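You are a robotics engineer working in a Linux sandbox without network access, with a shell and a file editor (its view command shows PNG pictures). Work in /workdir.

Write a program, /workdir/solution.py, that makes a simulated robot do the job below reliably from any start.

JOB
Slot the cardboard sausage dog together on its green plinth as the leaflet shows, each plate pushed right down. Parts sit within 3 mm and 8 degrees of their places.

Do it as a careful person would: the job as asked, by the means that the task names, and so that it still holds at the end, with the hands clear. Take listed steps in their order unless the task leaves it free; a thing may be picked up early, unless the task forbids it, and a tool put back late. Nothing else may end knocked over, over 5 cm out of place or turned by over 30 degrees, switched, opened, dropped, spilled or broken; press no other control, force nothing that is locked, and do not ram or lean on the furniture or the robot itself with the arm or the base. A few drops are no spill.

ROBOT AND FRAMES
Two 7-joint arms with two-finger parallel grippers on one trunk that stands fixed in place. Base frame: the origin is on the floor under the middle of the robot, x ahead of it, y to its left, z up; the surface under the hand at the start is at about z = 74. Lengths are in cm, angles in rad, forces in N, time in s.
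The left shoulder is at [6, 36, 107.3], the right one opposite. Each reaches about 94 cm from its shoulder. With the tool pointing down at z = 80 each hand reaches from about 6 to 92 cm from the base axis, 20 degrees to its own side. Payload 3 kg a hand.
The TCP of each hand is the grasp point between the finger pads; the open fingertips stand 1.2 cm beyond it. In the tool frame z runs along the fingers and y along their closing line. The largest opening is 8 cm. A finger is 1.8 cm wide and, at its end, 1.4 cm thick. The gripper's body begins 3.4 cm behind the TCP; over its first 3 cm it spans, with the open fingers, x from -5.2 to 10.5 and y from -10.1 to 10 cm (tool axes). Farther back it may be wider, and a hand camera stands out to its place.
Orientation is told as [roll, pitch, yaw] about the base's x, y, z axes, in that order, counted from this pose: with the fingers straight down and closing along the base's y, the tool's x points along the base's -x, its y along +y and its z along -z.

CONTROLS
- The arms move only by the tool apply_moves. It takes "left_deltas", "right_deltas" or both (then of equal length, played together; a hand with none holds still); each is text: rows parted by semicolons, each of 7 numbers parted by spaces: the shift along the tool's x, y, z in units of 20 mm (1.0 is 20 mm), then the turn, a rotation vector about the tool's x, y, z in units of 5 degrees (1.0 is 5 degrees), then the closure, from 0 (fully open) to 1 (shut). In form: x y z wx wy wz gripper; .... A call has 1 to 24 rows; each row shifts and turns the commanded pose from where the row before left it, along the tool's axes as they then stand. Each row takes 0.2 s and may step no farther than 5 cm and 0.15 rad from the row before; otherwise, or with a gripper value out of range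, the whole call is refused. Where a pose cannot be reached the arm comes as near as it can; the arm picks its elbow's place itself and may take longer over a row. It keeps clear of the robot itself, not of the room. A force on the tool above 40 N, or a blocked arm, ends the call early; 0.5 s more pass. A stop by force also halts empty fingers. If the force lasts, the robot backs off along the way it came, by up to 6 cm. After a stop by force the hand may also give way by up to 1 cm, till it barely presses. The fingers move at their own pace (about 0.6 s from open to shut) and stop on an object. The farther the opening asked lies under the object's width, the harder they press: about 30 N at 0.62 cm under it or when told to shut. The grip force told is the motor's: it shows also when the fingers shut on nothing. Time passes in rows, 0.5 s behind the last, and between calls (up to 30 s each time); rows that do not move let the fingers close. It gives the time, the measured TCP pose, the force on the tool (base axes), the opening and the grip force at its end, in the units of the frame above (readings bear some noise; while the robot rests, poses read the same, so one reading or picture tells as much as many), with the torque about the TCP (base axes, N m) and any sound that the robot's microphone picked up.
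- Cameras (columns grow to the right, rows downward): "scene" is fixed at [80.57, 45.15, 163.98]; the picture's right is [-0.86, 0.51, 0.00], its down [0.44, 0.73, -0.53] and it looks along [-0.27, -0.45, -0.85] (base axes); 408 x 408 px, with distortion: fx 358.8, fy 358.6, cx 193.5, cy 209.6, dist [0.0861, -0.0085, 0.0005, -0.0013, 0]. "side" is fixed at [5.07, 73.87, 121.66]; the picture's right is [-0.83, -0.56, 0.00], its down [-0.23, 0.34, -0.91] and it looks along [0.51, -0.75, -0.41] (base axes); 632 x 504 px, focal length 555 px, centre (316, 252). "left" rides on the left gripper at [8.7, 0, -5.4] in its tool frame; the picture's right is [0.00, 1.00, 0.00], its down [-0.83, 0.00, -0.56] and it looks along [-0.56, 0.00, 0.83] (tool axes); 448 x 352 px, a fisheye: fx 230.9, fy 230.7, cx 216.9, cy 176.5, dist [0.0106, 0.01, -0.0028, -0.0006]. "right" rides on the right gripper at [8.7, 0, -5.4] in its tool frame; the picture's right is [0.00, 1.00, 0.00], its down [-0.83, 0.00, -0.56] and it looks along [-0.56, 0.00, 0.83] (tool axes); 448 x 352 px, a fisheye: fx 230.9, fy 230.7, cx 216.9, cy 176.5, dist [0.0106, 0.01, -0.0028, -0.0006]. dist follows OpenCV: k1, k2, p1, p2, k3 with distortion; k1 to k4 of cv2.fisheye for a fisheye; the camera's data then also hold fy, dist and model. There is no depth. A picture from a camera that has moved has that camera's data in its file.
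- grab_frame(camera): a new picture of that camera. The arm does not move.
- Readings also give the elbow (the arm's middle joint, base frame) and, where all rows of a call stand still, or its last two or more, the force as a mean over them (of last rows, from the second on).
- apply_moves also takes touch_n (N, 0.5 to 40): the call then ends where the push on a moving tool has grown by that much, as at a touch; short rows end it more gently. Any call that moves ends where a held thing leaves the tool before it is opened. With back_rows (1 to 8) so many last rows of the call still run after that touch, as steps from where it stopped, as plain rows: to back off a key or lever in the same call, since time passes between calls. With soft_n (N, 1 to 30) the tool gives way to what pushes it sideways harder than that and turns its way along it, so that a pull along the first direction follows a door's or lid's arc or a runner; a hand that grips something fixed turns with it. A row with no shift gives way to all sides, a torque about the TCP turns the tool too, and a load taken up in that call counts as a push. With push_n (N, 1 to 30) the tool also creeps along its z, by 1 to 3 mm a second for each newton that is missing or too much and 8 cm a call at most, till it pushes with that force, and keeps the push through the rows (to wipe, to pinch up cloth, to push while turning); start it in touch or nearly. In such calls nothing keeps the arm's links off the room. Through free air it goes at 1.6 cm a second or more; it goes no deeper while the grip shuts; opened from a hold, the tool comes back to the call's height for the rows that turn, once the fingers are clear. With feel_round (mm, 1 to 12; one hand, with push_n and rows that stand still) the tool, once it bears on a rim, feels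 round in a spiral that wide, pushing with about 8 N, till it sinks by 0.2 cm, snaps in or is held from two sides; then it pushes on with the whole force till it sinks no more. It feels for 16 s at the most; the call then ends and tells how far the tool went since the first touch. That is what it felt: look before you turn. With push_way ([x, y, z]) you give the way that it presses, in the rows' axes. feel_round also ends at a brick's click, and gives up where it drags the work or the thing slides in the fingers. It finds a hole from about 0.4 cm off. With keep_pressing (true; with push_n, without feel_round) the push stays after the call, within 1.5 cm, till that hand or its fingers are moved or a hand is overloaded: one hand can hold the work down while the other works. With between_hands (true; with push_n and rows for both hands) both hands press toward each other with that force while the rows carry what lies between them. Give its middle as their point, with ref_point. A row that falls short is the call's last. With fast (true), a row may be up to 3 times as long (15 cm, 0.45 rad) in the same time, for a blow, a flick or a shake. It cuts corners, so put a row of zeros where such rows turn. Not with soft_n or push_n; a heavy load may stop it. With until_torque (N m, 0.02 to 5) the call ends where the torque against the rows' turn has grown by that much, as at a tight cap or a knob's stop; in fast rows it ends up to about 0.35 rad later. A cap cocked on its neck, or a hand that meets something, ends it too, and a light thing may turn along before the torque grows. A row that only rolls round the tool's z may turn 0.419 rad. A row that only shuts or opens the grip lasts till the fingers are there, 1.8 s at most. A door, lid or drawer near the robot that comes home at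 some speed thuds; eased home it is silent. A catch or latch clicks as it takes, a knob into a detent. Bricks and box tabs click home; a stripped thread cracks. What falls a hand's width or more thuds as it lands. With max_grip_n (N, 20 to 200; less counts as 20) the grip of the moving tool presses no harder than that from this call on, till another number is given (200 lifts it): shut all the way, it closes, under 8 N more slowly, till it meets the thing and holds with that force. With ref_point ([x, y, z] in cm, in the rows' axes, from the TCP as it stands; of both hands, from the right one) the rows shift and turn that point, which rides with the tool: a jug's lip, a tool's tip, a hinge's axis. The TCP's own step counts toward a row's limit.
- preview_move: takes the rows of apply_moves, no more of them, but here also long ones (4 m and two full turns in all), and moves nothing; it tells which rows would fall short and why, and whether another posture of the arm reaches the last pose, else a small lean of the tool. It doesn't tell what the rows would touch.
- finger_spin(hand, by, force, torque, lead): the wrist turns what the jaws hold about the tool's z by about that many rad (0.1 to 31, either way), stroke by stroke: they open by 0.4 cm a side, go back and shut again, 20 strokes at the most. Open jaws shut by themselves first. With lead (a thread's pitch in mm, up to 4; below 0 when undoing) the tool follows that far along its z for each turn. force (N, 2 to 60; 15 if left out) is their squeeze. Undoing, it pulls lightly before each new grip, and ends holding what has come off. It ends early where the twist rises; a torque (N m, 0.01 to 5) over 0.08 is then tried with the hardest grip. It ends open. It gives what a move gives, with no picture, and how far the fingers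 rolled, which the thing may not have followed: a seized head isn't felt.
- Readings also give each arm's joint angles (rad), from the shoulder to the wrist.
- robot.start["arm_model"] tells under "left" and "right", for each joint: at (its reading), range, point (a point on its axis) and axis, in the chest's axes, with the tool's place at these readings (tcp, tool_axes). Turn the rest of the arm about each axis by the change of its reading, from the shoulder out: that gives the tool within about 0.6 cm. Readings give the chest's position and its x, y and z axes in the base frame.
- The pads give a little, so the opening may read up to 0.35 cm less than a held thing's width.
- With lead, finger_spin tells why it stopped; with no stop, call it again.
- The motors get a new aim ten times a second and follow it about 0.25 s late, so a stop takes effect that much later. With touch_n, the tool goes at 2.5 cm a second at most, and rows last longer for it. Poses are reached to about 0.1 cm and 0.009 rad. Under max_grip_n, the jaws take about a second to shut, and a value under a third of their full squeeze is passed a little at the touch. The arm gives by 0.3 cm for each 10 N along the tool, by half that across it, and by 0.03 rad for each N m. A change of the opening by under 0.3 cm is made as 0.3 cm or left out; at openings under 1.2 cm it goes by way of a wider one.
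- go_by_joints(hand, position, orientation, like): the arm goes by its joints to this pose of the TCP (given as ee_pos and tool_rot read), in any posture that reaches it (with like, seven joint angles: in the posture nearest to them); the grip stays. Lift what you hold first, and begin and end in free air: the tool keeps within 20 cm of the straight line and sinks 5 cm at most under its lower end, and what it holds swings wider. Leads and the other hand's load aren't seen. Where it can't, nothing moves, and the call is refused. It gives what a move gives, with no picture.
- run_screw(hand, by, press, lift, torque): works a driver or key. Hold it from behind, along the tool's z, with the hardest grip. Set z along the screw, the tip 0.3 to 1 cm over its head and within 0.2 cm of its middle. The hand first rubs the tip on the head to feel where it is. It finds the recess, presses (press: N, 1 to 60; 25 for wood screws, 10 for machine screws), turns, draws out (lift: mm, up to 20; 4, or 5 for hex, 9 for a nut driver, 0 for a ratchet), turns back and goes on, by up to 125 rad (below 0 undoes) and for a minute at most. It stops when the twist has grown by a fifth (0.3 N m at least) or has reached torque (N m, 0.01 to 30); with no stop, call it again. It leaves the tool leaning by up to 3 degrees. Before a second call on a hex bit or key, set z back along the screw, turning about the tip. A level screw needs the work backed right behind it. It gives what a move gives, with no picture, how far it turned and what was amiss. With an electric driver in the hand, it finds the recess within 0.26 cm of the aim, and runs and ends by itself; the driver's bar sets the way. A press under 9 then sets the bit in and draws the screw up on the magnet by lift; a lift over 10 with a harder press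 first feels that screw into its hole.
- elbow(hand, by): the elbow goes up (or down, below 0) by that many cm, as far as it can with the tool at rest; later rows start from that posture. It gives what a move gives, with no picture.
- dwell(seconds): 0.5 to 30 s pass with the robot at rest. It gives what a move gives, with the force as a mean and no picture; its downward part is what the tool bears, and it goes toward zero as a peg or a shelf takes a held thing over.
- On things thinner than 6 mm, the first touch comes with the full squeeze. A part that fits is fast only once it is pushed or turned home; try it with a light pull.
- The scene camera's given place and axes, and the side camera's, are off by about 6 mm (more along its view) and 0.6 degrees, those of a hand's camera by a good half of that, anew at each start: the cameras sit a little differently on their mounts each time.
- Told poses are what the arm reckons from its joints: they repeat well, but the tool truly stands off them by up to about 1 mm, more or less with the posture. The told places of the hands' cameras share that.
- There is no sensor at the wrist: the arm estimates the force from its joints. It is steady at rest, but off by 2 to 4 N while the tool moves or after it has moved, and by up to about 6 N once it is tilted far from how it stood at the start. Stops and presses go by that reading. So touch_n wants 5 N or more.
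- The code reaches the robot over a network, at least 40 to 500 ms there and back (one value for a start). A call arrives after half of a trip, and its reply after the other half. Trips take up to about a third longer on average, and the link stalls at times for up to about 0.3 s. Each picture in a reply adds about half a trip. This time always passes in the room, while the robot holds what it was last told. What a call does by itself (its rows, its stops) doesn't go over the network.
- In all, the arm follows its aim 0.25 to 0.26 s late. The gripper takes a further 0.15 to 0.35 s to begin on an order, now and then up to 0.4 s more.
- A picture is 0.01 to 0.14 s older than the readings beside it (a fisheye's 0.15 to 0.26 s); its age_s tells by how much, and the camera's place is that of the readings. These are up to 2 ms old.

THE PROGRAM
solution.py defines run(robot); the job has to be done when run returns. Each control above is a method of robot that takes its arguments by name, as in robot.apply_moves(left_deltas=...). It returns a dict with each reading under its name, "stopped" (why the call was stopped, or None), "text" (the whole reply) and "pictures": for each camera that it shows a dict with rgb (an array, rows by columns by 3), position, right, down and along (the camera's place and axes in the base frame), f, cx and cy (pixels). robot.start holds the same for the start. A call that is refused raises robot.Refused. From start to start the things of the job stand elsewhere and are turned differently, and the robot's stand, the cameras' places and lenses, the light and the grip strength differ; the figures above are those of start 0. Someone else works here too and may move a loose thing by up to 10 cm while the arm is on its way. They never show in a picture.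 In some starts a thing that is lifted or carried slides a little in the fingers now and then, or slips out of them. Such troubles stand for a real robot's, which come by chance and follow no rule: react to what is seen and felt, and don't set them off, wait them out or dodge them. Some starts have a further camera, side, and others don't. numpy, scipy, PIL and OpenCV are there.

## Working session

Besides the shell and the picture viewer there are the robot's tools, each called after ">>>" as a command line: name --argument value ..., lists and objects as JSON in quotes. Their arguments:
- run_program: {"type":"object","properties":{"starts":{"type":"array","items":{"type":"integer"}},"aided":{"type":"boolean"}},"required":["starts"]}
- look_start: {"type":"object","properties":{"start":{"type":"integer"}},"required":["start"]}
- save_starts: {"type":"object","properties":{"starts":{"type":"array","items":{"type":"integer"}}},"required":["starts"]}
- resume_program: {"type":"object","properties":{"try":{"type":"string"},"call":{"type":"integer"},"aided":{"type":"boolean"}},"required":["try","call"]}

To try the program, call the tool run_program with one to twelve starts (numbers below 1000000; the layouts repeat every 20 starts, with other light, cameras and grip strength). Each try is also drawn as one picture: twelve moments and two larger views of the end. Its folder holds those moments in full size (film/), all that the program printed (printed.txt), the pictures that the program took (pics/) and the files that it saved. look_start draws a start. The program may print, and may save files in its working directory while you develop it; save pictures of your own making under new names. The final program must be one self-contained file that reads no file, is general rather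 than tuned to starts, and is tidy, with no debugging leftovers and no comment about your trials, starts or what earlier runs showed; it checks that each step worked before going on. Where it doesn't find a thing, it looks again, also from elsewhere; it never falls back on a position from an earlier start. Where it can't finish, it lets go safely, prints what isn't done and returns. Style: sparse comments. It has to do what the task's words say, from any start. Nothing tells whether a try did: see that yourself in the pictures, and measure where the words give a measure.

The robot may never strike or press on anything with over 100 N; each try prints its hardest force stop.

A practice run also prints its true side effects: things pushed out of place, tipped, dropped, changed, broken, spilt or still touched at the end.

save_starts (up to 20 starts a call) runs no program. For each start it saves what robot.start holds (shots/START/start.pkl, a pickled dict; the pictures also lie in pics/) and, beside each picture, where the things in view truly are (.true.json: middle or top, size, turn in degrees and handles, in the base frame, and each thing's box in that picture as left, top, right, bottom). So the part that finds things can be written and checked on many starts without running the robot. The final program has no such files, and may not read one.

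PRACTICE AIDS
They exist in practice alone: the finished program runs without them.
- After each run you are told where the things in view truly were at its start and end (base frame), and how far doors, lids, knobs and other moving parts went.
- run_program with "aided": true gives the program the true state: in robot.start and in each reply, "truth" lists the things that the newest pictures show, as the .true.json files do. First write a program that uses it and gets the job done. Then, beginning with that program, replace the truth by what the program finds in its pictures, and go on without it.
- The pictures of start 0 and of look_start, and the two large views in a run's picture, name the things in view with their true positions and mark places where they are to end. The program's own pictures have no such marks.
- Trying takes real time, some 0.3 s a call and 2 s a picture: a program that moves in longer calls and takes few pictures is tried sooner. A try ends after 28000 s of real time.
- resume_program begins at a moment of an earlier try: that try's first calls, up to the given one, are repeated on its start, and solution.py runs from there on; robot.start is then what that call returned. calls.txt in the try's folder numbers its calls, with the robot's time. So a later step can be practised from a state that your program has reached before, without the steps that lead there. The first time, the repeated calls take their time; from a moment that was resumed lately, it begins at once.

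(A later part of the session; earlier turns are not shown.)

>>> run_program --starts '[1,2,3,4,6,7,8,9,10,11,13,15]' --aided true

```text
start 1: the program ran to its end; ended at 746 s after 358 calls; force stops 0; side effects: sausage rib on the floor; picture: runs/020_start1/film.png
truly, at the start (base frame, cm): green plinth middle [63.2, 3.3, 75.3], turned -93.0 degrees; body plate middle [48.4, 6.3, 79.8], turned -93.0 degrees; leg plate middle [70.9, 38.3, 79.4], turned -93.0 degrees; leg plate middle [67.5, -19.6, 79.4], turned -93.0 degrees; red rib middle [63.0, 29.9, 78.2], turned -93.0 degrees; yellow rib middle [55.6, 30.4, 77.9], turned -93.0 degrees; red rib middle [59.6, -28.0, 78.2], turned -93.0 degrees; yellow rib middle [52.2, -27.5, 77.9], turned -93.0 degrees; blue rib middle [45.3, -18.3, 77.7], turned -93.0 degrees; yellow rib middle [44.8, -27.1, 77.9], turned -93.0 degrees; blue rib middle [52.7, -18.7, 77.7], turned -93.0 degrees; green collar middle [63.5, 38.7, 78.4], turned -93.0 degrees; head plate middle [70.4, 29.5, 77.7], turned -93.0 degrees; muzzle plate middle [48.2, 30.8, 77.0], turned -93.0 degrees; nose plate middle [48.7, 39.6, 76.5], turned -93.0 degrees; ear plate middle [56.1, 39.2, 78.2], turned -93.0 degrees
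truly, at the end (base frame, cm): green plinth middle [63.0, 2.3, 75.3], turned -94.0 degrees; body plate middle [63.1, 5.5, 83.4], turned -94.0 degrees; leg plate middle [63.6, 11.9, 79.4], turned -4.0 degrees; leg plate middle [62.3, -7.2, 79.4], turned 176.0 degrees; red rib middle [63.4, 9.6, 81.0], turned -3.0 degrees; yellow rib middle [9.5, 28.0, 0.2], turned -21.0 degrees; red rib middle [59.6, -27.9, 78.2], turned -93.0 degrees; yellow rib middle [52.2, -27.5, 77.9], turned -93.0 degrees; blue rib middle [45.3, -18.3, 77.7], turned -93.0 degrees; yellow rib middle [44.8, -27.1, 77.9], turned -93.0 degrees; blue rib middle [52.7, -18.7, 77.7], turned -93.0 degrees; green collar middle [63.5, 38.7, 78.4], turned -93.0 degrees; head plate middle [70.4, 29.5, 77.7], turned -93.0 degrees; muzzle plate middle [48.2, 30.8, 77.0], turned -93.0 degrees; nose plate middle [48.8, 39.6, 76.5], turned -93.0 degrees; ear plate middle [56.1, 39.2, 78.2], turned -93.0 degrees
solution.py:156: RuntimeWarning: invalid value encountered in cast
  return np.round((np.asarray(P) - self.low) / self.RES).astype(np.int32)
GAVE UP 4 358 746 drops 1

start 2: the program ran to its end; ended at 218 s after 107 calls; force stops 0; side effects: sausage legs is still touched; picture: runs/020_start2/film.png
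truly, at the start (base frame, cm): green plinth middle [61.1, 8.0, 75.3], turned -93.0 degrees; body plate middle [46.3, 11.0, 79.8], turned -93.0 degrees; leg plate middle [68.8, 43.0, 79.4], turned -93.0 degrees; leg plate middle [65.4, -14.9, 79.4], turned -93.0 degrees; red rib middle [60.9, 34.7, 78.2], turned -93.0 degrees; yellow rib middle [53.5, 35.1, 77.9], turned -93.0 degrees; red rib middle [57.5, -23.2, 78.2], turned -93.0 degrees; yellow rib middle [50.1, -22.8, 77.9], turned -93.0 degrees; blue rib middle [43.2, -13.6, 77.7], turned -93.0 degrees; yellow rib middle [42.7, -22.3, 77.9], turned -93.0 degrees; blue rib middle [50.6, -14.0, 77.7], turned -93.0 degrees; green collar middle [61.5, 43.5, 78.4], turned -93.0 degrees; head plate middle [68.3, 34.2, 77.7], turned -93.0 degrees; muzzle plate middle [46.2, 35.6, 77.0], turned -93.0 degrees; nose plate middle [46.7, 44.3, 76.5], turned -93.0 degrees; ear plate middle [54.1, 43.9, 78.2], turned -93.0 degrees
truly, at the end (base frame, cm): green plinth middle [61.1, 7.0, 75.3], turned -93.0 degrees; body plate middle [46.3, 11.0, 79.8], turned -93.0 degrees; leg plate middle [61.6, 16.6, 79.4], turned -3.0 degrees; leg plate middle [41.3, 23.2, 90.4], turned -150.0 degrees; red rib middle [61.0, 34.6, 78.2], turned -94.0 degrees; yellow rib middle [53.6, 35.1, 77.9], turned -94.0 degrees; red rib middle [57.5, -23.2, 78.2], turned -93.0 degrees; yellow rib middle [50.1, -22.8, 77.9], turned -93.0 degrees; blue rib middle [43.2, -13.6, 77.7], turned -93.0 degrees; yellow rib middle [42.7, -22.3, 77.9], turned -93.0 degrees; blue rib middle [50.6, -14.0, 77.7], turned -93.0 degrees; green collar middle [61.5, 43.4, 78.4], turned -94.0 degrees; head plate middle [68.3, 34.2, 77.7], turned -94.0 degrees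; muzzle plate middle [46.2, 35.6, 77.0], turned -94.0 degrees; nose plate middle [46.7, 44.4, 76.5], turned -94.0 degrees; ear plate middle [54.1, 43.9, 78.2], turned -94.0 degrees
GAVE UP 1 107 218 drops 1

start 3: the program ran to its end; ended at 547 s after 290 calls; force stops 0; side effects: none; picture: runs/020_start3/film.png
truly, at the start (base frame, cm): green plinth middle [63.6, 6.9, 75.3], turned -91.0 degrees; body plate middle [48.7, 9.4, 79.8], turned -91.0 degrees; leg plate middle [70.1, 42.2, 79.4], turned -91.0 degrees; leg plate middle [68.7, -15.8, 79.4], turned -91.0 degrees; red rib middle [62.4, 33.6, 78.2], turned -91.0 degrees; yellow rib middle [55.0, 33.7, 77.9], turned -91.0 degrees; red rib middle [61.1, -24.4, 78.2], turned -91.0 degrees; yellow rib middle [53.7, -24.2, 77.9], turned -91.0 degrees; blue rib middle [46.5, -15.3, 77.7], turned -91.0 degrees; yellow rib middle [46.3, -24.1, 77.9], turned -91.0 degrees; blue rib middle [53.9, -15.4, 77.7], turned -91.0 degrees; green collar middle [62.7, 42.4, 78.4], turned -91.0 degrees; head plate middle [69.8, 33.4, 77.7], turned -91.0 degrees; muzzle plate middle [47.6, 33.9, 77.0], turned -91.0 degrees; nose plate middle [47.9, 42.7, 76.5], turned -91.0 degrees; ear plate middle [55.3, 42.5, 78.2], turned -91.0 degrees
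truly, at the end (base frame, cm): green plinth middle [63.4, 5.9, 75.3], turned -91.0 degrees; body plate middle [63.4, 9.0, 83.4], turned -91.0 degrees; leg plate middle [63.6, 15.5, 79.4], turned -1.0 degrees; leg plate middle [63.2, -3.7, 79.4], turned 179.0 degrees; red rib middle [63.5, 13.1, 81.0], turned -1.0 degrees; yellow rib middle [48.5, 10.2, 78.1], turned 89.0 degrees; red rib middle [61.0, -24.4, 78.2], turned -91.0 degrees; yellow rib middle [53.6, -24.2, 77.9], turned -91.0 degrees; blue rib middle [46.4, -15.3, 77.7], turned -91.0 degrees; yellow rib middle [46.3, -24.1, 77.9], turned -91.0 degrees; blue rib middle [53.8, -15.4, 77.7], turned -91.0 degrees; green collar middle [62.7, 42.3, 78.4], turned -92.0 degrees; head plate middle [69.9, 33.3, 77.7], turned -92.0 degrees; muzzle plate middle [47.7, 33.9, 77.0], turned -92.0 degrees; nose plate middle [47.9, 42.7, 76.5], turned -91.0 degrees; ear plate middle [55.3, 42.5, 78.2], turned -92.0 degrees
Enough('all recovered') 4 290 547 drops 3

start 4: the program ran to its end; ended at 628 s after 307 calls; force stops 0; side effects: none; picture: runs/020_start4/film.png
truly, at the start (base frame, cm): green plinth middle [61.5, 7.3, 75.3], turned 80.0 degrees; body plate middle [47.2, 4.4, 79.8], turned -91.0 degrees; leg plate middle [68.2, 37.5, 79.4], turned -91.0 degrees; leg plate middle [67.5, -20.5, 79.4], turned -91.0 degrees; red rib middle [60.7, 28.7, 78.2], turned -91.0 degrees; yellow rib middle [53.3, 28.8, 77.9], turned -91.0 degrees; red rib middle [60.0, -29.3, 78.2], turned -91.0 degrees; yellow rib middle [52.6, -29.2, 77.9], turned -91.0 degrees; blue rib middle [45.3, -20.3, 77.7], turned -91.0 degrees; yellow rib middle [45.2, -29.1, 77.9], turned -91.0 degrees;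 blue rib middle [52.7, -20.4, 77.7], turned -91.0 degrees; green collar middle [60.8, 37.5, 78.4], turned -91.0 degrees; head plate middle [68.1, 28.7, 77.7], turned -91.0 degrees; muzzle plate middle [45.9, 28.9, 77.0], turned -91.0 degrees; nose plate middle [46.0, 37.7, 76.5], turned -91.0 degrees; ear plate middle [53.4, 37.6, 78.2], turned -91.0 degrees
truly, at the end (base frame, cm): green plinth middle [61.4, 3.3, 75.3], turned 64.0 degrees; body plate middle [62.8, 6.1, 83.4], turned -115.0 degrees; leg plate middle [65.6, 12.0, 79.4], turned -26.0 degrees; leg plate middle [57.3, -5.4, 79.4], turned 154.0 degrees; red rib middle [64.5, 9.8, 81.0], turned -26.0 degrees; yellow rib middle [63.5, 7.6, 81.0], turned -28.0 degrees; red rib middle [60.1, -29.3, 78.2], turned -91.0 degrees; yellow rib middle [52.7, -29.2, 77.9], turned -91.0 degrees; blue rib middle [45.4, -20.3, 77.7], turned -91.0 degrees; yellow rib middle [63.3, 7.1, 83.0], turned 150.0 degrees; blue rib middle [52.8, -20.4, 77.7], turned -91.0 degrees; green collar middle [60.8, 37.5, 78.4], turned -91.0 degrees; head plate middle [68.1, 28.6, 77.7], turned -91.0 degrees; muzzle plate middle [45.9, 28.9, 77.0], turned -91.0 degrees; nose plate middle [46.0, 37.7, 76.5], turned -91.0 degrees; ear plate middle [53.4, 37.6, 78.2], turned -91.0 degrees
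Enough('stuck') 4 307 627 drops 3

start 6: the program ran to its end; ended at 421 s after 201 calls; force stops 0; side effects: none; picture: runs/020_start6/film.png
truly, at the start (base frame, cm): green plinth middle [61.0, -4.3, 75.3], turned -52.0 degrees; body plate middle [45.7, 0.4, 79.8], turned -88.0 degrees; leg plate middle [64.8, 34.6, 79.4], turned -88.0 degrees; leg plate middle [67.3, -23.4, 79.4], turned -88.0 degrees; red rib middle [57.8, 25.5, 78.2], turned -88.0 degrees; yellow rib middle [50.4, 25.2, 77.9], turned -88.0 degrees; red rib middle [60.3, -32.5, 78.2], turned -88.0 degrees; yellow rib middle [52.9, -32.8, 77.9], turned -88.0 degrees; blue rib middle [45.1, -24.3, 77.7], turned -88.0 degrees; yellow rib middle [45.5, -33.1, 77.9], turned -88.0 degrees; blue rib middle [52.5, -24.0, 77.7], turned -88.0 degrees; green collar middle [57.5, 34.3, 78.4], turned -88.0 degrees; head plate middle [65.2, 25.8, 77.7], turned -88.0 degrees; muzzle plate middle [43.0, 24.9, 77.0], turned -88.0 degrees; nose plate middle [42.7, 33.6, 76.5], turned -88.0 degrees; ear plate middle [50.1, 34.0, 78.2], turned -88.0 degrees
truly, at the end (base frame, cm): green plinth middle [61.0, -4.3, 75.3], turned -52.0 degrees; body plate middle [45.7, 0.4, 79.8], turned -88.0 degrees; leg plate middle [59.9, 29.9, 78.9], turned -66.0 degrees; leg plate middle [55.0, 3.2, 79.4], turned -142.0 degrees; red rib middle [57.6, 25.5, 78.2], turned -88.0 degrees; yellow rib middle [50.5, 25.2, 77.9], turned -88.0 degrees; red rib middle [60.3, -32.5, 78.2], turned -88.0 degrees; yellow rib middle [52.9, -32.8, 77.9], turned -88.0 degrees; blue rib middle [45.2, -24.3, 77.7], turned -88.0 degrees; yellow rib middle [45.5, -33.1, 77.9], turned -88.0 degrees; blue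 rib middle [52.6, -24.0, 77.7], turned -88.0 degrees; green collar middle [57.5, 34.3, 78.4], turned -88.0 degrees; head plate middle [65.3, 25.8, 77.7], turned -88.0 degrees; muzzle plate middle [43.1, 24.9, 77.0], turned -88.0 degrees; nose plate middle [42.8, 33.7, 76.5], turned -88.0 degrees; ear plate middle [50.2, 34.0, 78.2], turned -88.0 degrees
solution.py:156: RuntimeWarning: invalid value encountered in cast
  return np.round((np.asarray(P) - self.low) / self.RES).astype(np.int32)
GAVE UP 1 201 420 drops 1

start 7: the program ran to its end; ended at 619 s after 317 calls; force stops 0; side effects: none; picture: runs/020_start7/film.png
truly, at the start (base frame, cm): green plinth middle [60.8, 9.3, 75.3], turned -92.0 degrees; body plate middle [45.9, 12.0, 79.8], turned -92.0 degrees; leg plate middle [67.8, 44.4, 79.4], turned -92.0 degrees; leg plate middle [65.5, -13.5, 79.4], turned -92.0 degrees; red rib middle [60.1, 35.9, 78.2], turned -92.0 degrees; yellow rib middle [52.7, 36.2, 77.9], turned -92.0 degrees; red rib middle [57.7, -22.0, 78.2], turned -92.0 degrees; yellow rib middle [50.3, -21.7, 77.9], turned -92.0 degrees; blue rib middle [43.3, -12.6, 77.7], turned -92.0 degrees; yellow rib middle [42.9, -21.4, 77.9], turned -92.0 degrees; blue rib middle [50.7, -12.9, 77.7], turned -92.0 degrees; green collar middle [60.4, 44.7, 78.4], turned -92.0 degrees; head plate middle [67.5, 35.6, 77.7], turned -92.0 degrees; muzzle plate middle [45.3, 36.5, 77.0], turned -92.0 degrees; nose plate middle [45.7, 45.3, 76.5], turned -92.0 degrees; ear plate middle [53.1, 45.0, 78.2], turned -92.0 degrees
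truly, at the end (base frame, cm): green plinth middle [60.7, 8.4, 75.3], turned -92.0 degrees; body plate middle [60.9, 11.4, 83.4], turned -92.0 degrees; leg plate middle [61.1, 17.9, 79.4], turned -2.0 degrees; leg plate middle [60.3, -1.2, 79.4], turned -2.0 degrees; red rib middle [45.9, 12.8, 78.4], turned -92.0 degrees; yellow rib middle [52.7, 36.2, 77.9], turned -92.0 degrees; red rib middle [57.8, -22.0, 78.2], turned -93.0 degrees; yellow rib middle [50.4, -21.7, 77.9], turned -93.0 degrees; blue rib middle [43.4, -12.6, 77.7], turned -92.0 degrees; yellow rib middle [43.0, -21.4, 77.9], turned -93.0 degrees; blue rib middle [50.8, -12.9, 77.7], turned -92.0 degrees; green collar middle [60.5, 44.7, 78.4], turned -92.0 degrees; head plate middle [67.5, 35.6, 77.7], turned -92.0 degrees; muzzle plate middle [45.3, 36.5, 77.0], turned -92.0 degrees; nose plate middle [45.7, 45.3, 76.5], turned -92.0 degrees; ear plate middle [53.1, 45.0, 78.2], turned -92.0 degrees
Enough('all recovered') 3 317 619 drops 3

start 8: the program ran to its end; ended at 618 s after 253 calls; force stops 0; side effects: none; picture: runs/020_start8/film.png
truly, at the start (base frame, cm): green plinth middle [65.9, -2.9, 75.3], turned -92.0 degrees; body plate middle [50.9, -0.3, 79.8], turned -92.0 degrees; leg plate middle [72.7, 32.3, 79.4], turned -92.0 degrees; leg plate middle [70.7, -25.7, 79.4], turned -92.0 degrees; red rib middle [65.0, 23.7, 78.2], turned -92.0 degrees; yellow rib middle [57.6, 24.0, 77.9], turned -92.0 degrees; red rib middle [63.0, -34.2, 78.2], turned -92.0 degrees; yellow rib middle [55.6, -34.0, 77.9], turned -92.0 degrees; blue rib middle [48.5, -24.9, 77.7], turned -92.0 degrees; yellow rib middle [48.2, -33.7, 77.9], turned -92.0 degrees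; blue rib middle [55.9, -25.2, 77.7], turned -92.0 degrees; green collar middle [65.3, 32.5, 78.4], turned -92.0 degrees; head plate middle [72.4, 23.5, 77.7], turned -92.0 degrees; muzzle plate middle [50.2, 24.2, 77.0], turned -92.0 degrees; nose plate middle [50.5, 33.0, 76.5], turned -92.0 degrees; ear plate middle [57.9, 32.8, 78.2], turned -92.0 degrees
truly, at the end (base frame, cm): green plinth middle [65.7, -3.9, 75.3], turned -92.0 degrees; body plate middle [65.9, -0.8, 83.4], turned -92.0 degrees; leg plate middle [66.1, 5.7, 79.4], turned -2.0 degrees; leg plate middle [65.3, -13.5, 79.4], turned 178.0 degrees; red rib middle [45.8, 13.4, 74.8], turned -147.0 degrees; yellow rib middle [57.6, 24.0, 77.9], turned -92.0 degrees; red rib middle [63.0, -34.3, 78.2], turned -92.0 degrees; yellow rib middle [55.6, -34.0, 77.9], turned -92.0 degrees; blue rib middle [48.5, -24.9, 77.7], turned -92.0 degrees; yellow rib middle [48.2, -33.7, 77.9], turned -92.0 degrees; blue rib middle [55.9, -25.2, 77.7], turned -92.0 degrees; green collar middle [65.4, 32.5, 78.4], turned -92.0 degrees; head plate middle [72.4, 23.4, 77.7], turned -92.0 degrees; muzzle plate middle [50.2, 24.3, 77.0], turned -92.0 degrees; nose plate middle [50.6, 33.1, 76.5], turned -92.0 degrees; ear plate middle [58.0, 32.8, 78.2], turned -92.0 degrees
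GAVE UP 3 253 617 drops 1

start 9: the program ran to its end; ended at 448 s after 256 calls; force stops 0; side effects: none; picture: runs/020_start9/film.png
truly, at the start (base frame, cm): green plinth middle [67.6, 13.9, 75.3], turned -87.0 degrees; body plate middle [52.5, 15.2, 79.8], turned -87.0 degrees; leg plate middle [71.4, 49.5, 79.4], turned -87.0 degrees; leg plate middle [74.4, -8.4, 79.4], turned -87.0 degrees; red rib middle [64.4, 40.3, 78.2], turned -87.0 degrees; yellow rib middle [57.0, 39.9, 77.9], turned -87.0 degrees; red rib middle [67.5, -17.6, 78.2], turned -87.0 degrees; yellow rib middle [60.1, -18.0, 77.9], turned -87.0 degrees; blue rib middle [52.2, -9.6, 77.7], turned -87.0 degrees; yellow rib middle [52.7, -18.4, 77.9], turned -87.0 degrees; blue rib middle [59.6, -9.2, 77.7], turned -87.0 degrees; green collar middle [64.0, 49.1, 78.4], turned -87.0 degrees; head plate middle [71.8, 40.7, 77.7], turned -87.0 degrees; muzzle plate middle [49.7, 39.6, 77.0], turned -87.0 degrees; nose plate middle [49.2, 48.3, 76.5], turned -87.0 degrees; ear plate middle [56.6, 48.7, 78.2], turned -87.0 degrees
truly, at the end (base frame, cm): green plinth middle [67.4, 13.2, 75.3], turned -87.0 degrees; body plate middle [67.2, 16.3, 83.4], turned -87.0 degrees; leg plate middle [66.9, 22.8, 79.4], turned 3.0 degrees; leg plate middle [67.8, 3.6, 79.4], turned -177.0 degrees; red rib middle [52.3, 16.3, 78.4], turned -87.0 degrees; yellow rib middle [57.1, 39.9, 77.9], turned -87.0 degrees; red rib middle [67.4, -17.6, 78.2], turned -87.0 degrees; yellow rib middle [60.1, -18.0, 77.9], turned -87.0 degrees; blue rib middle [52.2, -9.6, 77.7], turned -87.0 degrees; yellow rib middle [52.7, -18.4, 77.9], turned -87.0 degrees; blue rib middle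 [59.6, -9.2, 77.7], turned -87.0 degrees; green collar middle [64.0, 49.1, 78.4], turned -87.0 degrees; head plate middle [71.9, 40.7, 77.7], turned -87.0 degrees; muzzle plate middle [49.7, 39.6, 77.0], turned -87.0 degrees; nose plate middle [49.2, 48.4, 76.5], turned -87.0 degrees; ear plate middle [56.6, 48.7, 78.2], turned -87.0 degrees
Enough('all recovered') 3 256 448 drops 3

start 10: the program ran to its end; ended at 549 s after 256 calls; force stops 0; side effects: none; picture: runs/020_start10/film.png
truly, at the start (base frame, cm): green plinth middle [69.3, -1.3, 75.3], turned -103.0 degrees; body plate middle [52.8, 3.2, 79.8], turned -85.0 degrees; leg plate middle [70.2, 38.2, 79.4], turned -85.0 degrees; leg plate middle [75.6, -19.5, 79.4], turned -85.0 degrees; red rib middle [63.6, 28.8, 78.2], turned -85.0 degrees; yellow rib middle [56.3, 28.1, 77.9], turned -85.0 degrees; red rib middle [69.0, -28.9, 78.2], turned -85.0 degrees; yellow rib middle [61.6, -29.6, 77.9], turned -85.0 degrees; blue rib middle [53.4, -21.6, 77.7], turned -85.0 degrees; yellow rib middle [54.3, -30.3, 77.9], turned -85.0 degrees; blue rib middle [60.8, -20.9, 77.7], turned -85.0 degrees; green collar middle [62.8, 37.6, 78.4], turned -85.0 degrees; head plate middle [71.0, 29.5, 77.7], turned -85.0 degrees; muzzle plate middle [48.9, 27.4, 77.0], turned -85.0 degrees; nose plate middle [48.1, 36.2, 76.5], turned -85.0 degrees; ear plate middle [55.4, 36.9, 78.2], turned -85.0 degrees
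truly, at the end (base frame, cm): green plinth middle [69.3, 0.5, 75.3], turned -103.0 degrees; body plate middle [70.1, 3.5, 83.4], turned -103.0 degrees; leg plate middle [71.5, 9.8, 79.4], turned -13.0 degrees; leg plate middle [67.3, -8.9, 79.4], turned 167.0 degrees; red rib middle [77.2, 1.1, 74.8], turned -178.0 degrees; yellow rib middle [56.4, 28.1, 77.9], turned -85.0 degrees; red rib middle [52.8, 3.9, 78.4], turned -85.0 degrees; yellow rib middle [61.7, -29.6, 77.9], turned -85.0 degrees; blue rib middle [53.5, -21.5, 77.7], turned -85.0 degrees; yellow rib middle [54.3, -30.3, 77.9], turned -85.0 degrees; blue rib middle [60.9, -20.9, 77.7], turned -85.0 degrees; green collar middle [62.9, 37.6, 78.4], turned -85.0 degrees; head plate middle [71.1, 29.5, 77.7], turned -85.0 degrees; muzzle plate middle [49.0, 27.5, 77.0], turned -85.0 degrees; nose plate middle [48.2, 36.2, 76.5], turned -85.0 degrees; ear plate middle [55.6, 36.9, 78.2], turned -85.0 degrees
Enough('all recovered') 3 256 549 drops 3

start 11: the program ran to its end; ended at 147 s after 94 calls; force stops 0; side effects: none; picture: runs/020_start11/film.png
truly, at the start (base frame, cm): green plinth middle [64.6, 5.9, 75.3], turned -99.0 degrees; body plate middle [51.9, 5.1, 79.8], turned -86.0 degrees; leg plate middle [70.1, 39.8, 79.4], turned -86.0 degrees; leg plate middle [74.2, -18.0, 79.4], turned -86.0 degrees; red rib middle [63.3, 30.5, 78.2], turned -86.0 degrees; yellow rib middle [55.9, 30.0, 77.9], turned -86.0 degrees; red rib middle [67.4, -27.3, 78.2], turned -86.0 degrees; yellow rib middle [60.1, -27.9, 77.9], turned -86.0 degrees; blue rib middle [52.0, -19.6, 77.7], turned -86.0 degrees; yellow rib middle [52.7, -28.4, 77.9], turned -86.0 degrees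; blue rib middle [59.4, -19.1, 77.7], turned -86.0 degrees; green collar middle [62.7, 39.3, 78.4], turned -86.0 degrees; head plate middle [70.7, 31.1, 77.7], turned -86.0 degrees; muzzle plate middle [48.5, 29.5, 77.0], turned -86.0 degrees; nose plate middle [47.9, 38.3, 76.5], turned -86.0 degrees; ear plate middle [55.3, 38.8, 78.2], turned -86.0 degrees
truly, at the end (base frame, cm): green plinth middle [64.4, 3.8, 75.3], turned -98.0 degrees; body plate middle [51.9, 5.1, 79.8], turned -86.0 degrees; leg plate middle [65.9, 13.3, 79.4], turned -8.0 degrees; leg plate middle [68.0, -14.5, 76.2], turned -100.0 degrees; red rib middle [63.3, 30.5, 78.2], turned -86.0 degrees; yellow rib middle [56.0, 30.0, 77.9], turned -86.0 degrees; red rib middle [67.4, -27.3, 78.2], turned -86.0 degrees; yellow rib middle [60.1, -27.9, 77.9], turned -86.0 degrees; blue rib middle [52.1, -19.6, 77.7], turned -86.0 degrees; yellow rib middle [52.7, -28.4, 77.9], turned -86.0 degrees; blue rib middle [59.4, -19.1, 77.7], turned -86.0 degrees; green collar middle [62.7, 39.3, 78.4], turned -86.0 degrees; head plate middle [70.7, 31.0, 77.7], turned -86.0 degrees; muzzle plate middle [48.6, 29.5, 77.0], turned -86.0 degrees; nose plate middle [48.0, 38.3, 76.5], turned -86.0 degrees; ear plate middle [55.3, 38.8, 78.2], turned -86.0 degrees
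solution.py:156: RuntimeWarning: invalid value encountered in cast
  return np.round((np.asarray(P) - self.low) / self.RES).astype(np.int32)
GAVE UP 1 94 147 drops 1

start 13: the program ran to its end; ended at 575 s after 318 calls; force stops 0; side effects: none; picture: runs/020_start13/film.png
truly, at the start (base frame, cm): green plinth middle [69.8, 9.3, 75.3], turned 106.0 degrees; body plate middle [53.9, 7.2, 79.8], turned -95.0 degrees; leg plate middle [77.3, 38.5, 79.4], turned -95.0 degrees; leg plate middle [72.2, -19.2, 79.4], turned -95.0 degrees; red rib middle [69.1, 30.4, 78.2], turned -95.0 degrees; yellow rib middle [61.8, 31.1, 77.9], turned -95.0 degrees; red rib middle [64.1, -27.4, 78.2], turned -95.0 degrees; yellow rib middle [56.7, -26.7, 77.9], turned -95.0 degrees; blue rib middle [50.1, -17.3, 77.7], turned -95.0 degrees; yellow rib middle [49.3, -26.1, 77.9], turned -95.0 degrees; blue rib middle [57.5, -17.9, 77.7], turned -95.0 degrees; green collar middle [69.9, 39.2, 78.4], turned -95.0 degrees; head plate middle [76.5, 29.8, 77.7], turned -95.0 degrees; muzzle plate middle [54.4, 31.7, 77.0], turned -95.0 degrees; nose plate middle [55.2, 40.5, 76.5], turned -95.0 degrees; ear plate middle [62.5, 39.8, 78.2], turned -95.0 degrees
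truly, at the end (base frame, cm): green plinth middle [69.9, 5.0, 75.3], turned 111.0 degrees; body plate middle [68.9, 8.0, 83.4], turned -69.0 degrees; leg plate middle [66.5, 14.0, 79.4], turned 21.0 degrees; leg plate middle [73.4, -3.9, 79.4], turned -159.0 degrees; red rib middle [67.4, 11.8, 81.0], turned 21.0 degrees; yellow rib middle [61.1, 11.3, 75.7], turned 69.0 degrees; red rib middle [64.1, -27.4, 78.2], turned -95.0 degrees; yellow rib middle [56.7, -26.7, 77.9], turned -95.0 degrees; blue rib middle [50.1, -17.3, 77.7], turned -95.0 degrees; yellow rib middle [49.3, -26.1, 77.9], turned -95.0 degrees; blue rib middle [57.5, -18.0, 77.7], turned -95.0 degrees; green collar middle [70.0, 39.1, 78.4], turned -95.0 degrees; head plate middle [76.6, 29.7, 77.7], turned -95.0 degrees; muzzle plate middle [54.5, 31.7, 77.0], turned -95.0 degrees; nose plate middle [55.3, 40.5, 76.5], turned -95.0 degrees; ear plate middle [62.7, 39.8, 78.2], turned -95.0 degrees
solution.py:156: RuntimeWarning: invalid value encountered in cast
  return np.round((np.asarray(P) - self.low) / self.RES).astype(np.int32)
Enough('stuck') 4 318 575 drops 3

start 15: the program ran to its end; ended at 203 s after 111 calls; force stops 0; side effects: none; picture: runs/020_start15/film.png
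truly, at the start (base frame, cm): green plinth middle [66.7, 13.8, 75.3], turned -90.0 degrees; body plate middle [51.7, 16.0, 79.8], turned -90.0 degrees; leg plate middle [72.5, 49.2, 79.4], turned -90.0 degrees; leg plate middle [72.2, -8.8, 79.4], turned -90.0 degrees; red rib middle [65.1, 40.4, 78.2], turned -90.0 degrees; yellow rib middle [57.7, 40.4, 77.9], turned -90.0 degrees; red rib middle [64.8, -17.6, 78.2], turned -90.0 degrees; yellow rib middle [57.4, -17.6, 77.9], turned -90.0 degrees; blue rib middle [50.0, -8.7, 77.7], turned -90.0 degrees; yellow rib middle [50.0, -17.5, 77.9], turned -90.0 degrees; blue rib middle [57.4, -8.8, 77.7], turned -90.0 degrees; green collar middle [65.1, 49.2, 78.4], turned -90.0 degrees; head plate middle [72.5, 40.4, 77.7], turned -90.0 degrees; muzzle plate middle [50.3, 40.5, 77.0], turned -90.0 degrees; nose plate middle [50.3, 49.3, 76.5], turned -90.0 degrees; ear plate middle [57.7, 49.2, 78.2], turned -90.0 degrees
truly, at the end (base frame, cm): green plinth middle [66.6, 12.8, 75.3], turned -90.0 degrees; body plate middle [51.7, 16.0, 79.8], turned -90.0 degrees; leg plate middle [66.6, 22.4, 79.4], turned 0.0 degrees; leg plate middle [57.5, 0.6, 74.8], turned 150.0 degrees; red rib middle [65.1, 40.4, 78.2], turned -91.0 degrees; yellow rib middle [57.7, 40.4, 77.9], turned -91.0 degrees; red rib middle [64.8, -17.6, 78.2], turned -90.0 degrees; yellow rib middle [57.4, -17.6, 77.9], turned -90.0 degrees; blue rib middle [50.1, -8.7, 77.7], turned -90.0 degrees; yellow rib middle [50.0, -17.5, 77.9], turned -90.0 degrees; blue rib middle [57.5, -8.8, 77.7], turned -90.0 degrees; green collar middle [65.2, 49.2, 78.4], turned -91.0 degrees; head plate middle [72.5, 40.3, 77.7], turned -91.0 degrees;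 muzzle plate middle [50.3, 40.5, 77.0], turned -91.0 degrees; nose plate middle [50.4, 49.3, 76.5], turned -91.0 degrees; ear plate middle [57.8, 49.2, 78.2], turned -91.0 degrees
solution.py:156: RuntimeWarning: invalid value encountered in cast
  return np.round((np.asarray(P) - self.low) / self.RES).astype(np.int32)
GAVE UP 1 111 203 drops 1
```

```bash
cd /workdir && wc -l src/*.py dev/*.py dev/*.sh && cat src/a_shapes.py
```

```text
   267 src/a_shapes.py
   192 src/b_vision.py
   199 src/c_find.py
   121 src/d_arm.py
   777 src/e_job.py
    34 dev/base0.py
    42 dev/cal0.py
    47 dev/cal1.py
    47 dev/cam.py
    29 dev/col.py
     8 dev/f1.py
    17 dev/f2.py
    25 dev/g1.py
    88 dev/geo0.py
    89 dev/harness.py
  1556 dev/lib.py
    26 dev/o1.py
    28 dev/o2.py
    38 dev/off.py
    26 dev/t_a.py
    28 dev/t_b.py
    26 dev/t_c.py
    41 dev/t_d.py
    30 dev/t_e.py
    26 dev/t_f.py
    13 dev/t_full.py
    22 dev/t_g.py
    19 dev/t_survey.py
     7 dev/tr.py
    38 dev/vis0.py
     3 dev/lg.sh
     2 dev/mk.sh
     3 dev/mkr.sh
     2 dev/sum.sh
  3916 total
"""Slots the cardboard sausage dog together on its plinth. Lengths in cm, angles in rad."""
from itertools import combinations, product

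import cv2
import numpy as np
from scipy.ndimage import gaussian_filter1d
from scipy.optimize import least_squares
from scipy.spatial.transform import Rotation

UP = np.array([0.0, 0.0, 1.0])
THICK = 0.4
SLOT = 0.46
TIP = 1.25


class Trouble(Exception):
    """A step that did not work, and the place that needs another look."""

    def __init__(self, message, place=None):
        super().__init__(message)
        self.place = place


# ---------------------------------------------------------------- poses

def pose(p=(0, 0, 0), turn=(0, 0, 0)):
    T = np.eye(4)
    T[:3, :3] = Rotation.from_rotvec(turn).as_matrix()
    T[:3, 3] = p
    return T


def inv(T):
    return np.linalg.inv(T)


def carry(T, P):
    return np.asarray(P, float) @ T[:3, :3].T + T[:3, 3]


def turn_of(T):
    return Rotation.from_matrix(T[:3, :3]).as_rotvec()


def yaw_of(T):
    return np.arctan2(T[1, 0], T[0, 0])


def heading(tool):
    """A tool's turn about the vertical, however far it leans."""
    _, _, z, w = Rotation.from_matrix(tool[:3, :3] * (-1, 1, -1)).as_quat()
    return 2 * np.arctan2(z, w)


def raised(T, dz):
    return pose(dz * UP) @ T


def flat(p, yaw):
    return pose(p, yaw * UP)


def upright(p, yaw):
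    """A standing plate: x along its width, y up, z through it, origin in the middle of its foot."""
    return flat(p, yaw) @ pose(turn=(np.pi / 2, 0, 0))


def tool_down(p, yaw):
    return flat(p, yaw) @ np.diag([-1.0, 1.0, -1.0, 1.0])


def levelled(T):
    return upright(T[:3, 3], yaw_of(T))


def shifted(T, d):
    return pose(d) @ T


def about(p, turn):
    return pose(p, turn) @ pose(-np.asarray(p, float))


def turned(T, yaw):
    return about(T[:3, 3], yaw * UP) @ T


def grid(xs, ys, z=0.0):
    return np.array([(x, y, z) for x in xs for y in ys], float)


def wrap(a):
    return (a + np.pi) % (2 * np.pi) - np.pi


# ---------------------------------------------------------------- the kit

# log(R/G), log(B/G) and log brightness against the blue mat, and their spreads
COLOURS = {
    'plinth': ((-0.15, -0.67, -0.2), (0.13, 0.22, 0.7)),
    'wood': ((0.37, -0.47, 0.2), (0.13, 0.22, 0.6)),
    'brown': ((0.66, -0.8, -0.7), (0.14, 0.25, 0.55)),
    'red': ((1.35, -0.42, -0.85), (0.3, 0.25, 0.6)),
    'yellow': ((0.4, -1.75, -0.45), (0.16, 0.5, 0.6)),
    'blue': ((-0.25, 0.38, -0.7), (0.16, 0.15, 0.5)),
    'green': ((-0.42, -0.85, -0.9), (0.18, 0.28, 0.55)),
    'dark': ((0.45, -0.42, -1.4), (0.13, 0.2, 0.42)),
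    'black': ((0.26, -0.25, -1.65), (0.11, 0.18, 0.45)),
    'cream': ((0.31, -0.45, -0.2), (0.09, 0.14, 0.5)),
}


class Plate:
    """A plate's shape: a clockwise outline and slots given as (x, y of the end, y of the mouth)."""
    RES = 0.02

    def __init__(self, name, colour, outline, slots):
        self.name, self.colour, self.slots = name, colour, slots
        self.outline = outline = np.array(outline, float)
        self.low = outline.min(0) - 0.1
        self.height = outline[:, 1].max()
        size = ((outline.max(0) + 0.1 - self.low) / self.RES).astype(int)
        self.mask = np.zeros(size[::-1], np.uint8)
        cv2.fillPoly(self.mask, [self.cell(outline)], 1)
        for x, end, mouth in slots:
            far = mouth + 3 * np.sign(mouth - end)
            a, b = self.cell([(x - SLOT / 2, end), (x + SLOT / 2, far)]).tolist()
            cv2.rectangle(self.mask, a, b, 0, -1)
        ring = np.vstack([outline, outline[:1]])
        arc = np.r_[0, np.cumsum(np.linalg.norm(np.diff(ring, axis=0), axis=1))]
        at = np.arange(0, arc[-1], 0.15)
        self.rim = np.c_[np.interp(at, arc, ring[:, 0]), np.interp(at, arc, ring[:, 1])]
        along = np.roll(self.rim, -1, 0) - np.roll(self.rim, 1, 0)
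        self.rim_normal = np.c_[-along[:, 1], along[:, 0]] / np.linalg.norm(along, axis=1)[:, None]
        self.plain = np.ones(len(at), bool)
        points, normals = [], []
        for x, end, mouth in slots:
            way = np.sign(mouth - end)
            self.plain &= (abs(self.rim[:, 0] - x) > 0.42) | ((self.rim[:, 1] - end) * way < 0)
            for y in np.arange(0.25, abs(mouth - end) - 0.4, 0.15):
                points += [(x + side * SLOT / 2, end + way * y) for side in (1, -1)]
                normals += [(-1, 0), (1, 0)]
            points += [(x - 0.04, end), (x + 0.04, end)]
            normals += [(0, way)] * 2
        self.points = np.vstack([self.rim[self.plain], points])
        self.normals = np.vstack([self.rim_normal[self.plain], normals])
        face = grid(*(np.arange(a, b, 0.2) for a, b in zip(outline.min(0), outline.max(0))))
        self.face = face[self.covers(face[:, :2])]
        self.hull = self.ring(0)[::3]
        self.centre = np.r_[(outline.min(0) + outline.max(0)) / 2, 0]

    def ring(self, margin):
        return np.pad(self.rim + margin * self.rim_normal, ((0, 0), (0, 1)))

    def cell(self, P):
        return np.round((np.asarray(P) - self.low) / self.RES).astype(np.int32)

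    def covers(self, P):
        c = np.clip(self.cell(P), 0, np.array(self.mask.shape[::-1]) - 1)
        return self.mask[c[..., 1], c[..., 0]] > 0

    def hides(self, P, eye):
        """Which points lie behind the plate, seen from eye; all in the plate's frame."""
        d = eye - P
        span = np.linalg.norm(d, axis=1)
        dz = np.where(abs(d[:, 2]) < 1e-6, 1e-6, d[:, 2])
        a, b = (-0.45 * THICK - P[:, 2]) / dz, (0.45 * THICK - P[:, 2]) / dz
        near, far = np.maximum(np.minimum(a, b), 0.1 / span), np.minimum(np.maximum(a, b), 1)
        t = near[:, None] + (far - near)[:, None] * np.linspace(0, 1, 12)
        return (far > near) & self.covers(P[:, None, :2] + t[..., None] * d[:, None, :2]).any(1)

    def edges(self, eye):
        """Points, tangents and outward directions of the silhouette seen from eye."""
        rim_seen = np.sum(self.normals * (eye[:2] - self.points), 1) > 0
        out = []
        for side in (1, -1):
            k = rim_seen != (side * eye[2] > THICK / 2)
            if self.colour == 'cream' and abs(eye[2]) > 3:  # only its shaded face stands out from the wood
                k = np.full(len(k), side * eye[2] > 0)
            P, N, one = self.points[k], self.normals[k], np.ones(k.sum())
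            out.append((np.c_[P, side * THICK / 2 * one], np.c_[-N[:, 1], N[:, 0], 0 * one], np.c_[N, side * one]))
        facing = np.sum(self.rim_normal * (eye[:2] - self.rim), 1) > 0
        k = (facing != np.roll(facing, 1)) & self.plain
        one = np.ones(k.sum())
        for z in (-0.09, -0.03, 0.03, 0.09):
            out.append((np.c_[self.rim[k], z * one], np.outer(one, UP), np.c_[self.rim_normal[k], 0 * one]))
        return [np.vstack(x) for x in zip(*out)]


class Board:
    """A block with grooves (x, half length, half width): x along its length, z up, origin in the middle of its top."""

    def __init__(self, name, colour, size, grooves):
        self.name, self.colour, self.size = name, colour, np.array(size)
        rows = []
        for cx, hx, hy, step, out in ((0, *self.size[:2] / 2, 0.4, 1), *((*g, 0.15, -1) for g in grooves)):
            for s in (1, -1):
                xs, ys = (np.arange(0.3 - h, h - 0.29, step) if h > 1 else (-0.1, -0.03, 0.03, 0.1) for h in (hx, hy))
                rows += [(cx + x, s * hy, 0, 1, 0, 0, 0, s * out, 0, out) for x in xs]
                if out > 0 or 2 * hx < size[0]:
                    rows += [(cx + s * hx, y, 0, 0, 1, 0, s * out, 0, 0, out) for y in ys]
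        self.rows = np.array(rows, float)
        self.hull = grid(*(np.linspace(-a / 2, a / 2, int(a) + 2) for a in size[:2]))

    def hides(self, P, eye):
        return np.zeros(len(P), bool)

    def edges(self, eye):
        r = self.rows
        r = r[(r[:, 9] < 0) | (np.sum(r[:, 6:9] * (eye - r[:, :3]), 1) < -0.3)]
        return r[:, :3], r[:, 3:6], r[:, 6:9]


def oval(name, colour, width, height, depth, slots=()):
    a = np.linspace(2 * np.pi, 0, 180, endpoint=False)
    x, y = (np.sign(c) * abs(c) ** 0.8 for c in (np.cos(a), np.sin(a)))
    return Plate(name, colour, np.c_[width / 2 * x, height / 2 * (1 + y)], [(0, depth, 0), *slots])


def mirrored(half):
    return [(-x, y) for x, y in half] + half[::-1]


PLINTH = Board('plinth', 'plinth', (24.83, 8.88, 1.4), [(9.6, 0.285, 2.85), (-9.6, 0.285, 2.85)])
HOLDER = Board('holder', 'wood', (17.1, 3.9, 1.75), [(0, 8.55, 0.29)])
LEG = Plate('leg plate', 'brown', mirrored([
    (0.62, 3.0), (0.88, 2.4), (1.07, 1.5), (1.1, 0), (2.8, 0), (2.8, 5.8), (2.75, 6.65), (2.52, 7.5),
    (1.98, 8.18), (1.28, 8.6), (0.48, 8.78)]), [(0, 5.8, 8.8)])
BODY = Plate('body plate', 'brown', [
    (-21.73, 6.18), (-21.53, 6.68), (-21.07, 6.9), (-20.46, 7.02), (-19.14, 7.18), (-18.32, 7.31),
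    (-17.66, 7.62), (-17.3, 8.15), (-16.45, 8.8), (-15.54, 9.13), (-14.88, 9.17), (-14.14, 9.0), (-13.25, 8.41),
    (-12.67, 7.58), (-12.02, 6.49), (-11.14, 5.38), (-10.4, 4.85), (-9.56, 4.34), (-8.36, 4.18), (9.35, 4.18),
    (10.85, 4.04), (11.85, 3.89), (12.67, 4.2), (13.47, 4.83), (14.22, 6.17), (14.9, 7.06), (15.38, 7.4),
    (15.4, 6.61), (14.99, 5.0), (14.4, 3.79), (13.56, 3.19), (12.41, 2.57), (11.75, 1.53), (10.88, 0.39),
    (10.16, 0), (-10.46, 0), (-11.34, 0.55), (-12.14, 1.34), (-13.12, 2.66), (-14.12, 3.67), (-15.13, 4.24),
    (-17.16, 4.62), (-19.17, 4.82), (-20.69, 5.0), (-21.35, 5.45)],
    [(-20.43, 6.12, 7.0), (-18.03, 6.02, 7.35), (-14.81, 6.54, 9.15), (-12.0, 3.93, 6.1), (-9.6, 2.0, 0),
     (9.6, 2.0, 0), *((2.4 * k, 2.2, 4.2) for k in range(-3, 4))])
RED = oval('red rib', 'red', 5.8, 6.4, 3.25)
YELLOW = oval('yellow rib', 'yellow', 5.4, 5.8, 2.95)
BLUE = oval('blue rib', 'blue', 5.0, 5.4, 2.75)
COLLAR = oval('collar', 'green', 4.4, 6.8, 3.37)
HEAD = oval('head plate', 'brown', 6.2, 5.4, 2.17, [(-2, 3.2, 4.8), (2, 3.2, 4.8)])
MUZZLE = oval('muzzle plate', 'cream', 4.2, 4.0, 1.95)
NOSE = oval('nose plate', 'black', 3.0, 3.0, 1.25)
EAR = oval('ear plate', 'dark', 3.6, 6.4, 3.45)
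KIT = {LEG: 2, BODY: 1, RED: 2, YELLOW: 3, BLUE: 2, COLLAR: 1, HEAD: 1, NOSE: 1, EAR: 2, MUZZLE: 1}


class Part:
    """A thing at a pose; below the height sunk it is hidden in a groove, and a stray plate may lie anyhow."""

    def __init__(self, shape, T, sunk=0.0, stray=False):
        self.shape, self.T, self.sunk, self.stray = shape, T, sunk, stray
        self.held = None

    @property
    def p(self):
        return self.T[:3, 3]

    @property
    def centre(self):
        return carry(self.T, self.shape.centre)

    @property
    def hull(self):
        return carry(self.T, self.shape.hull)
```

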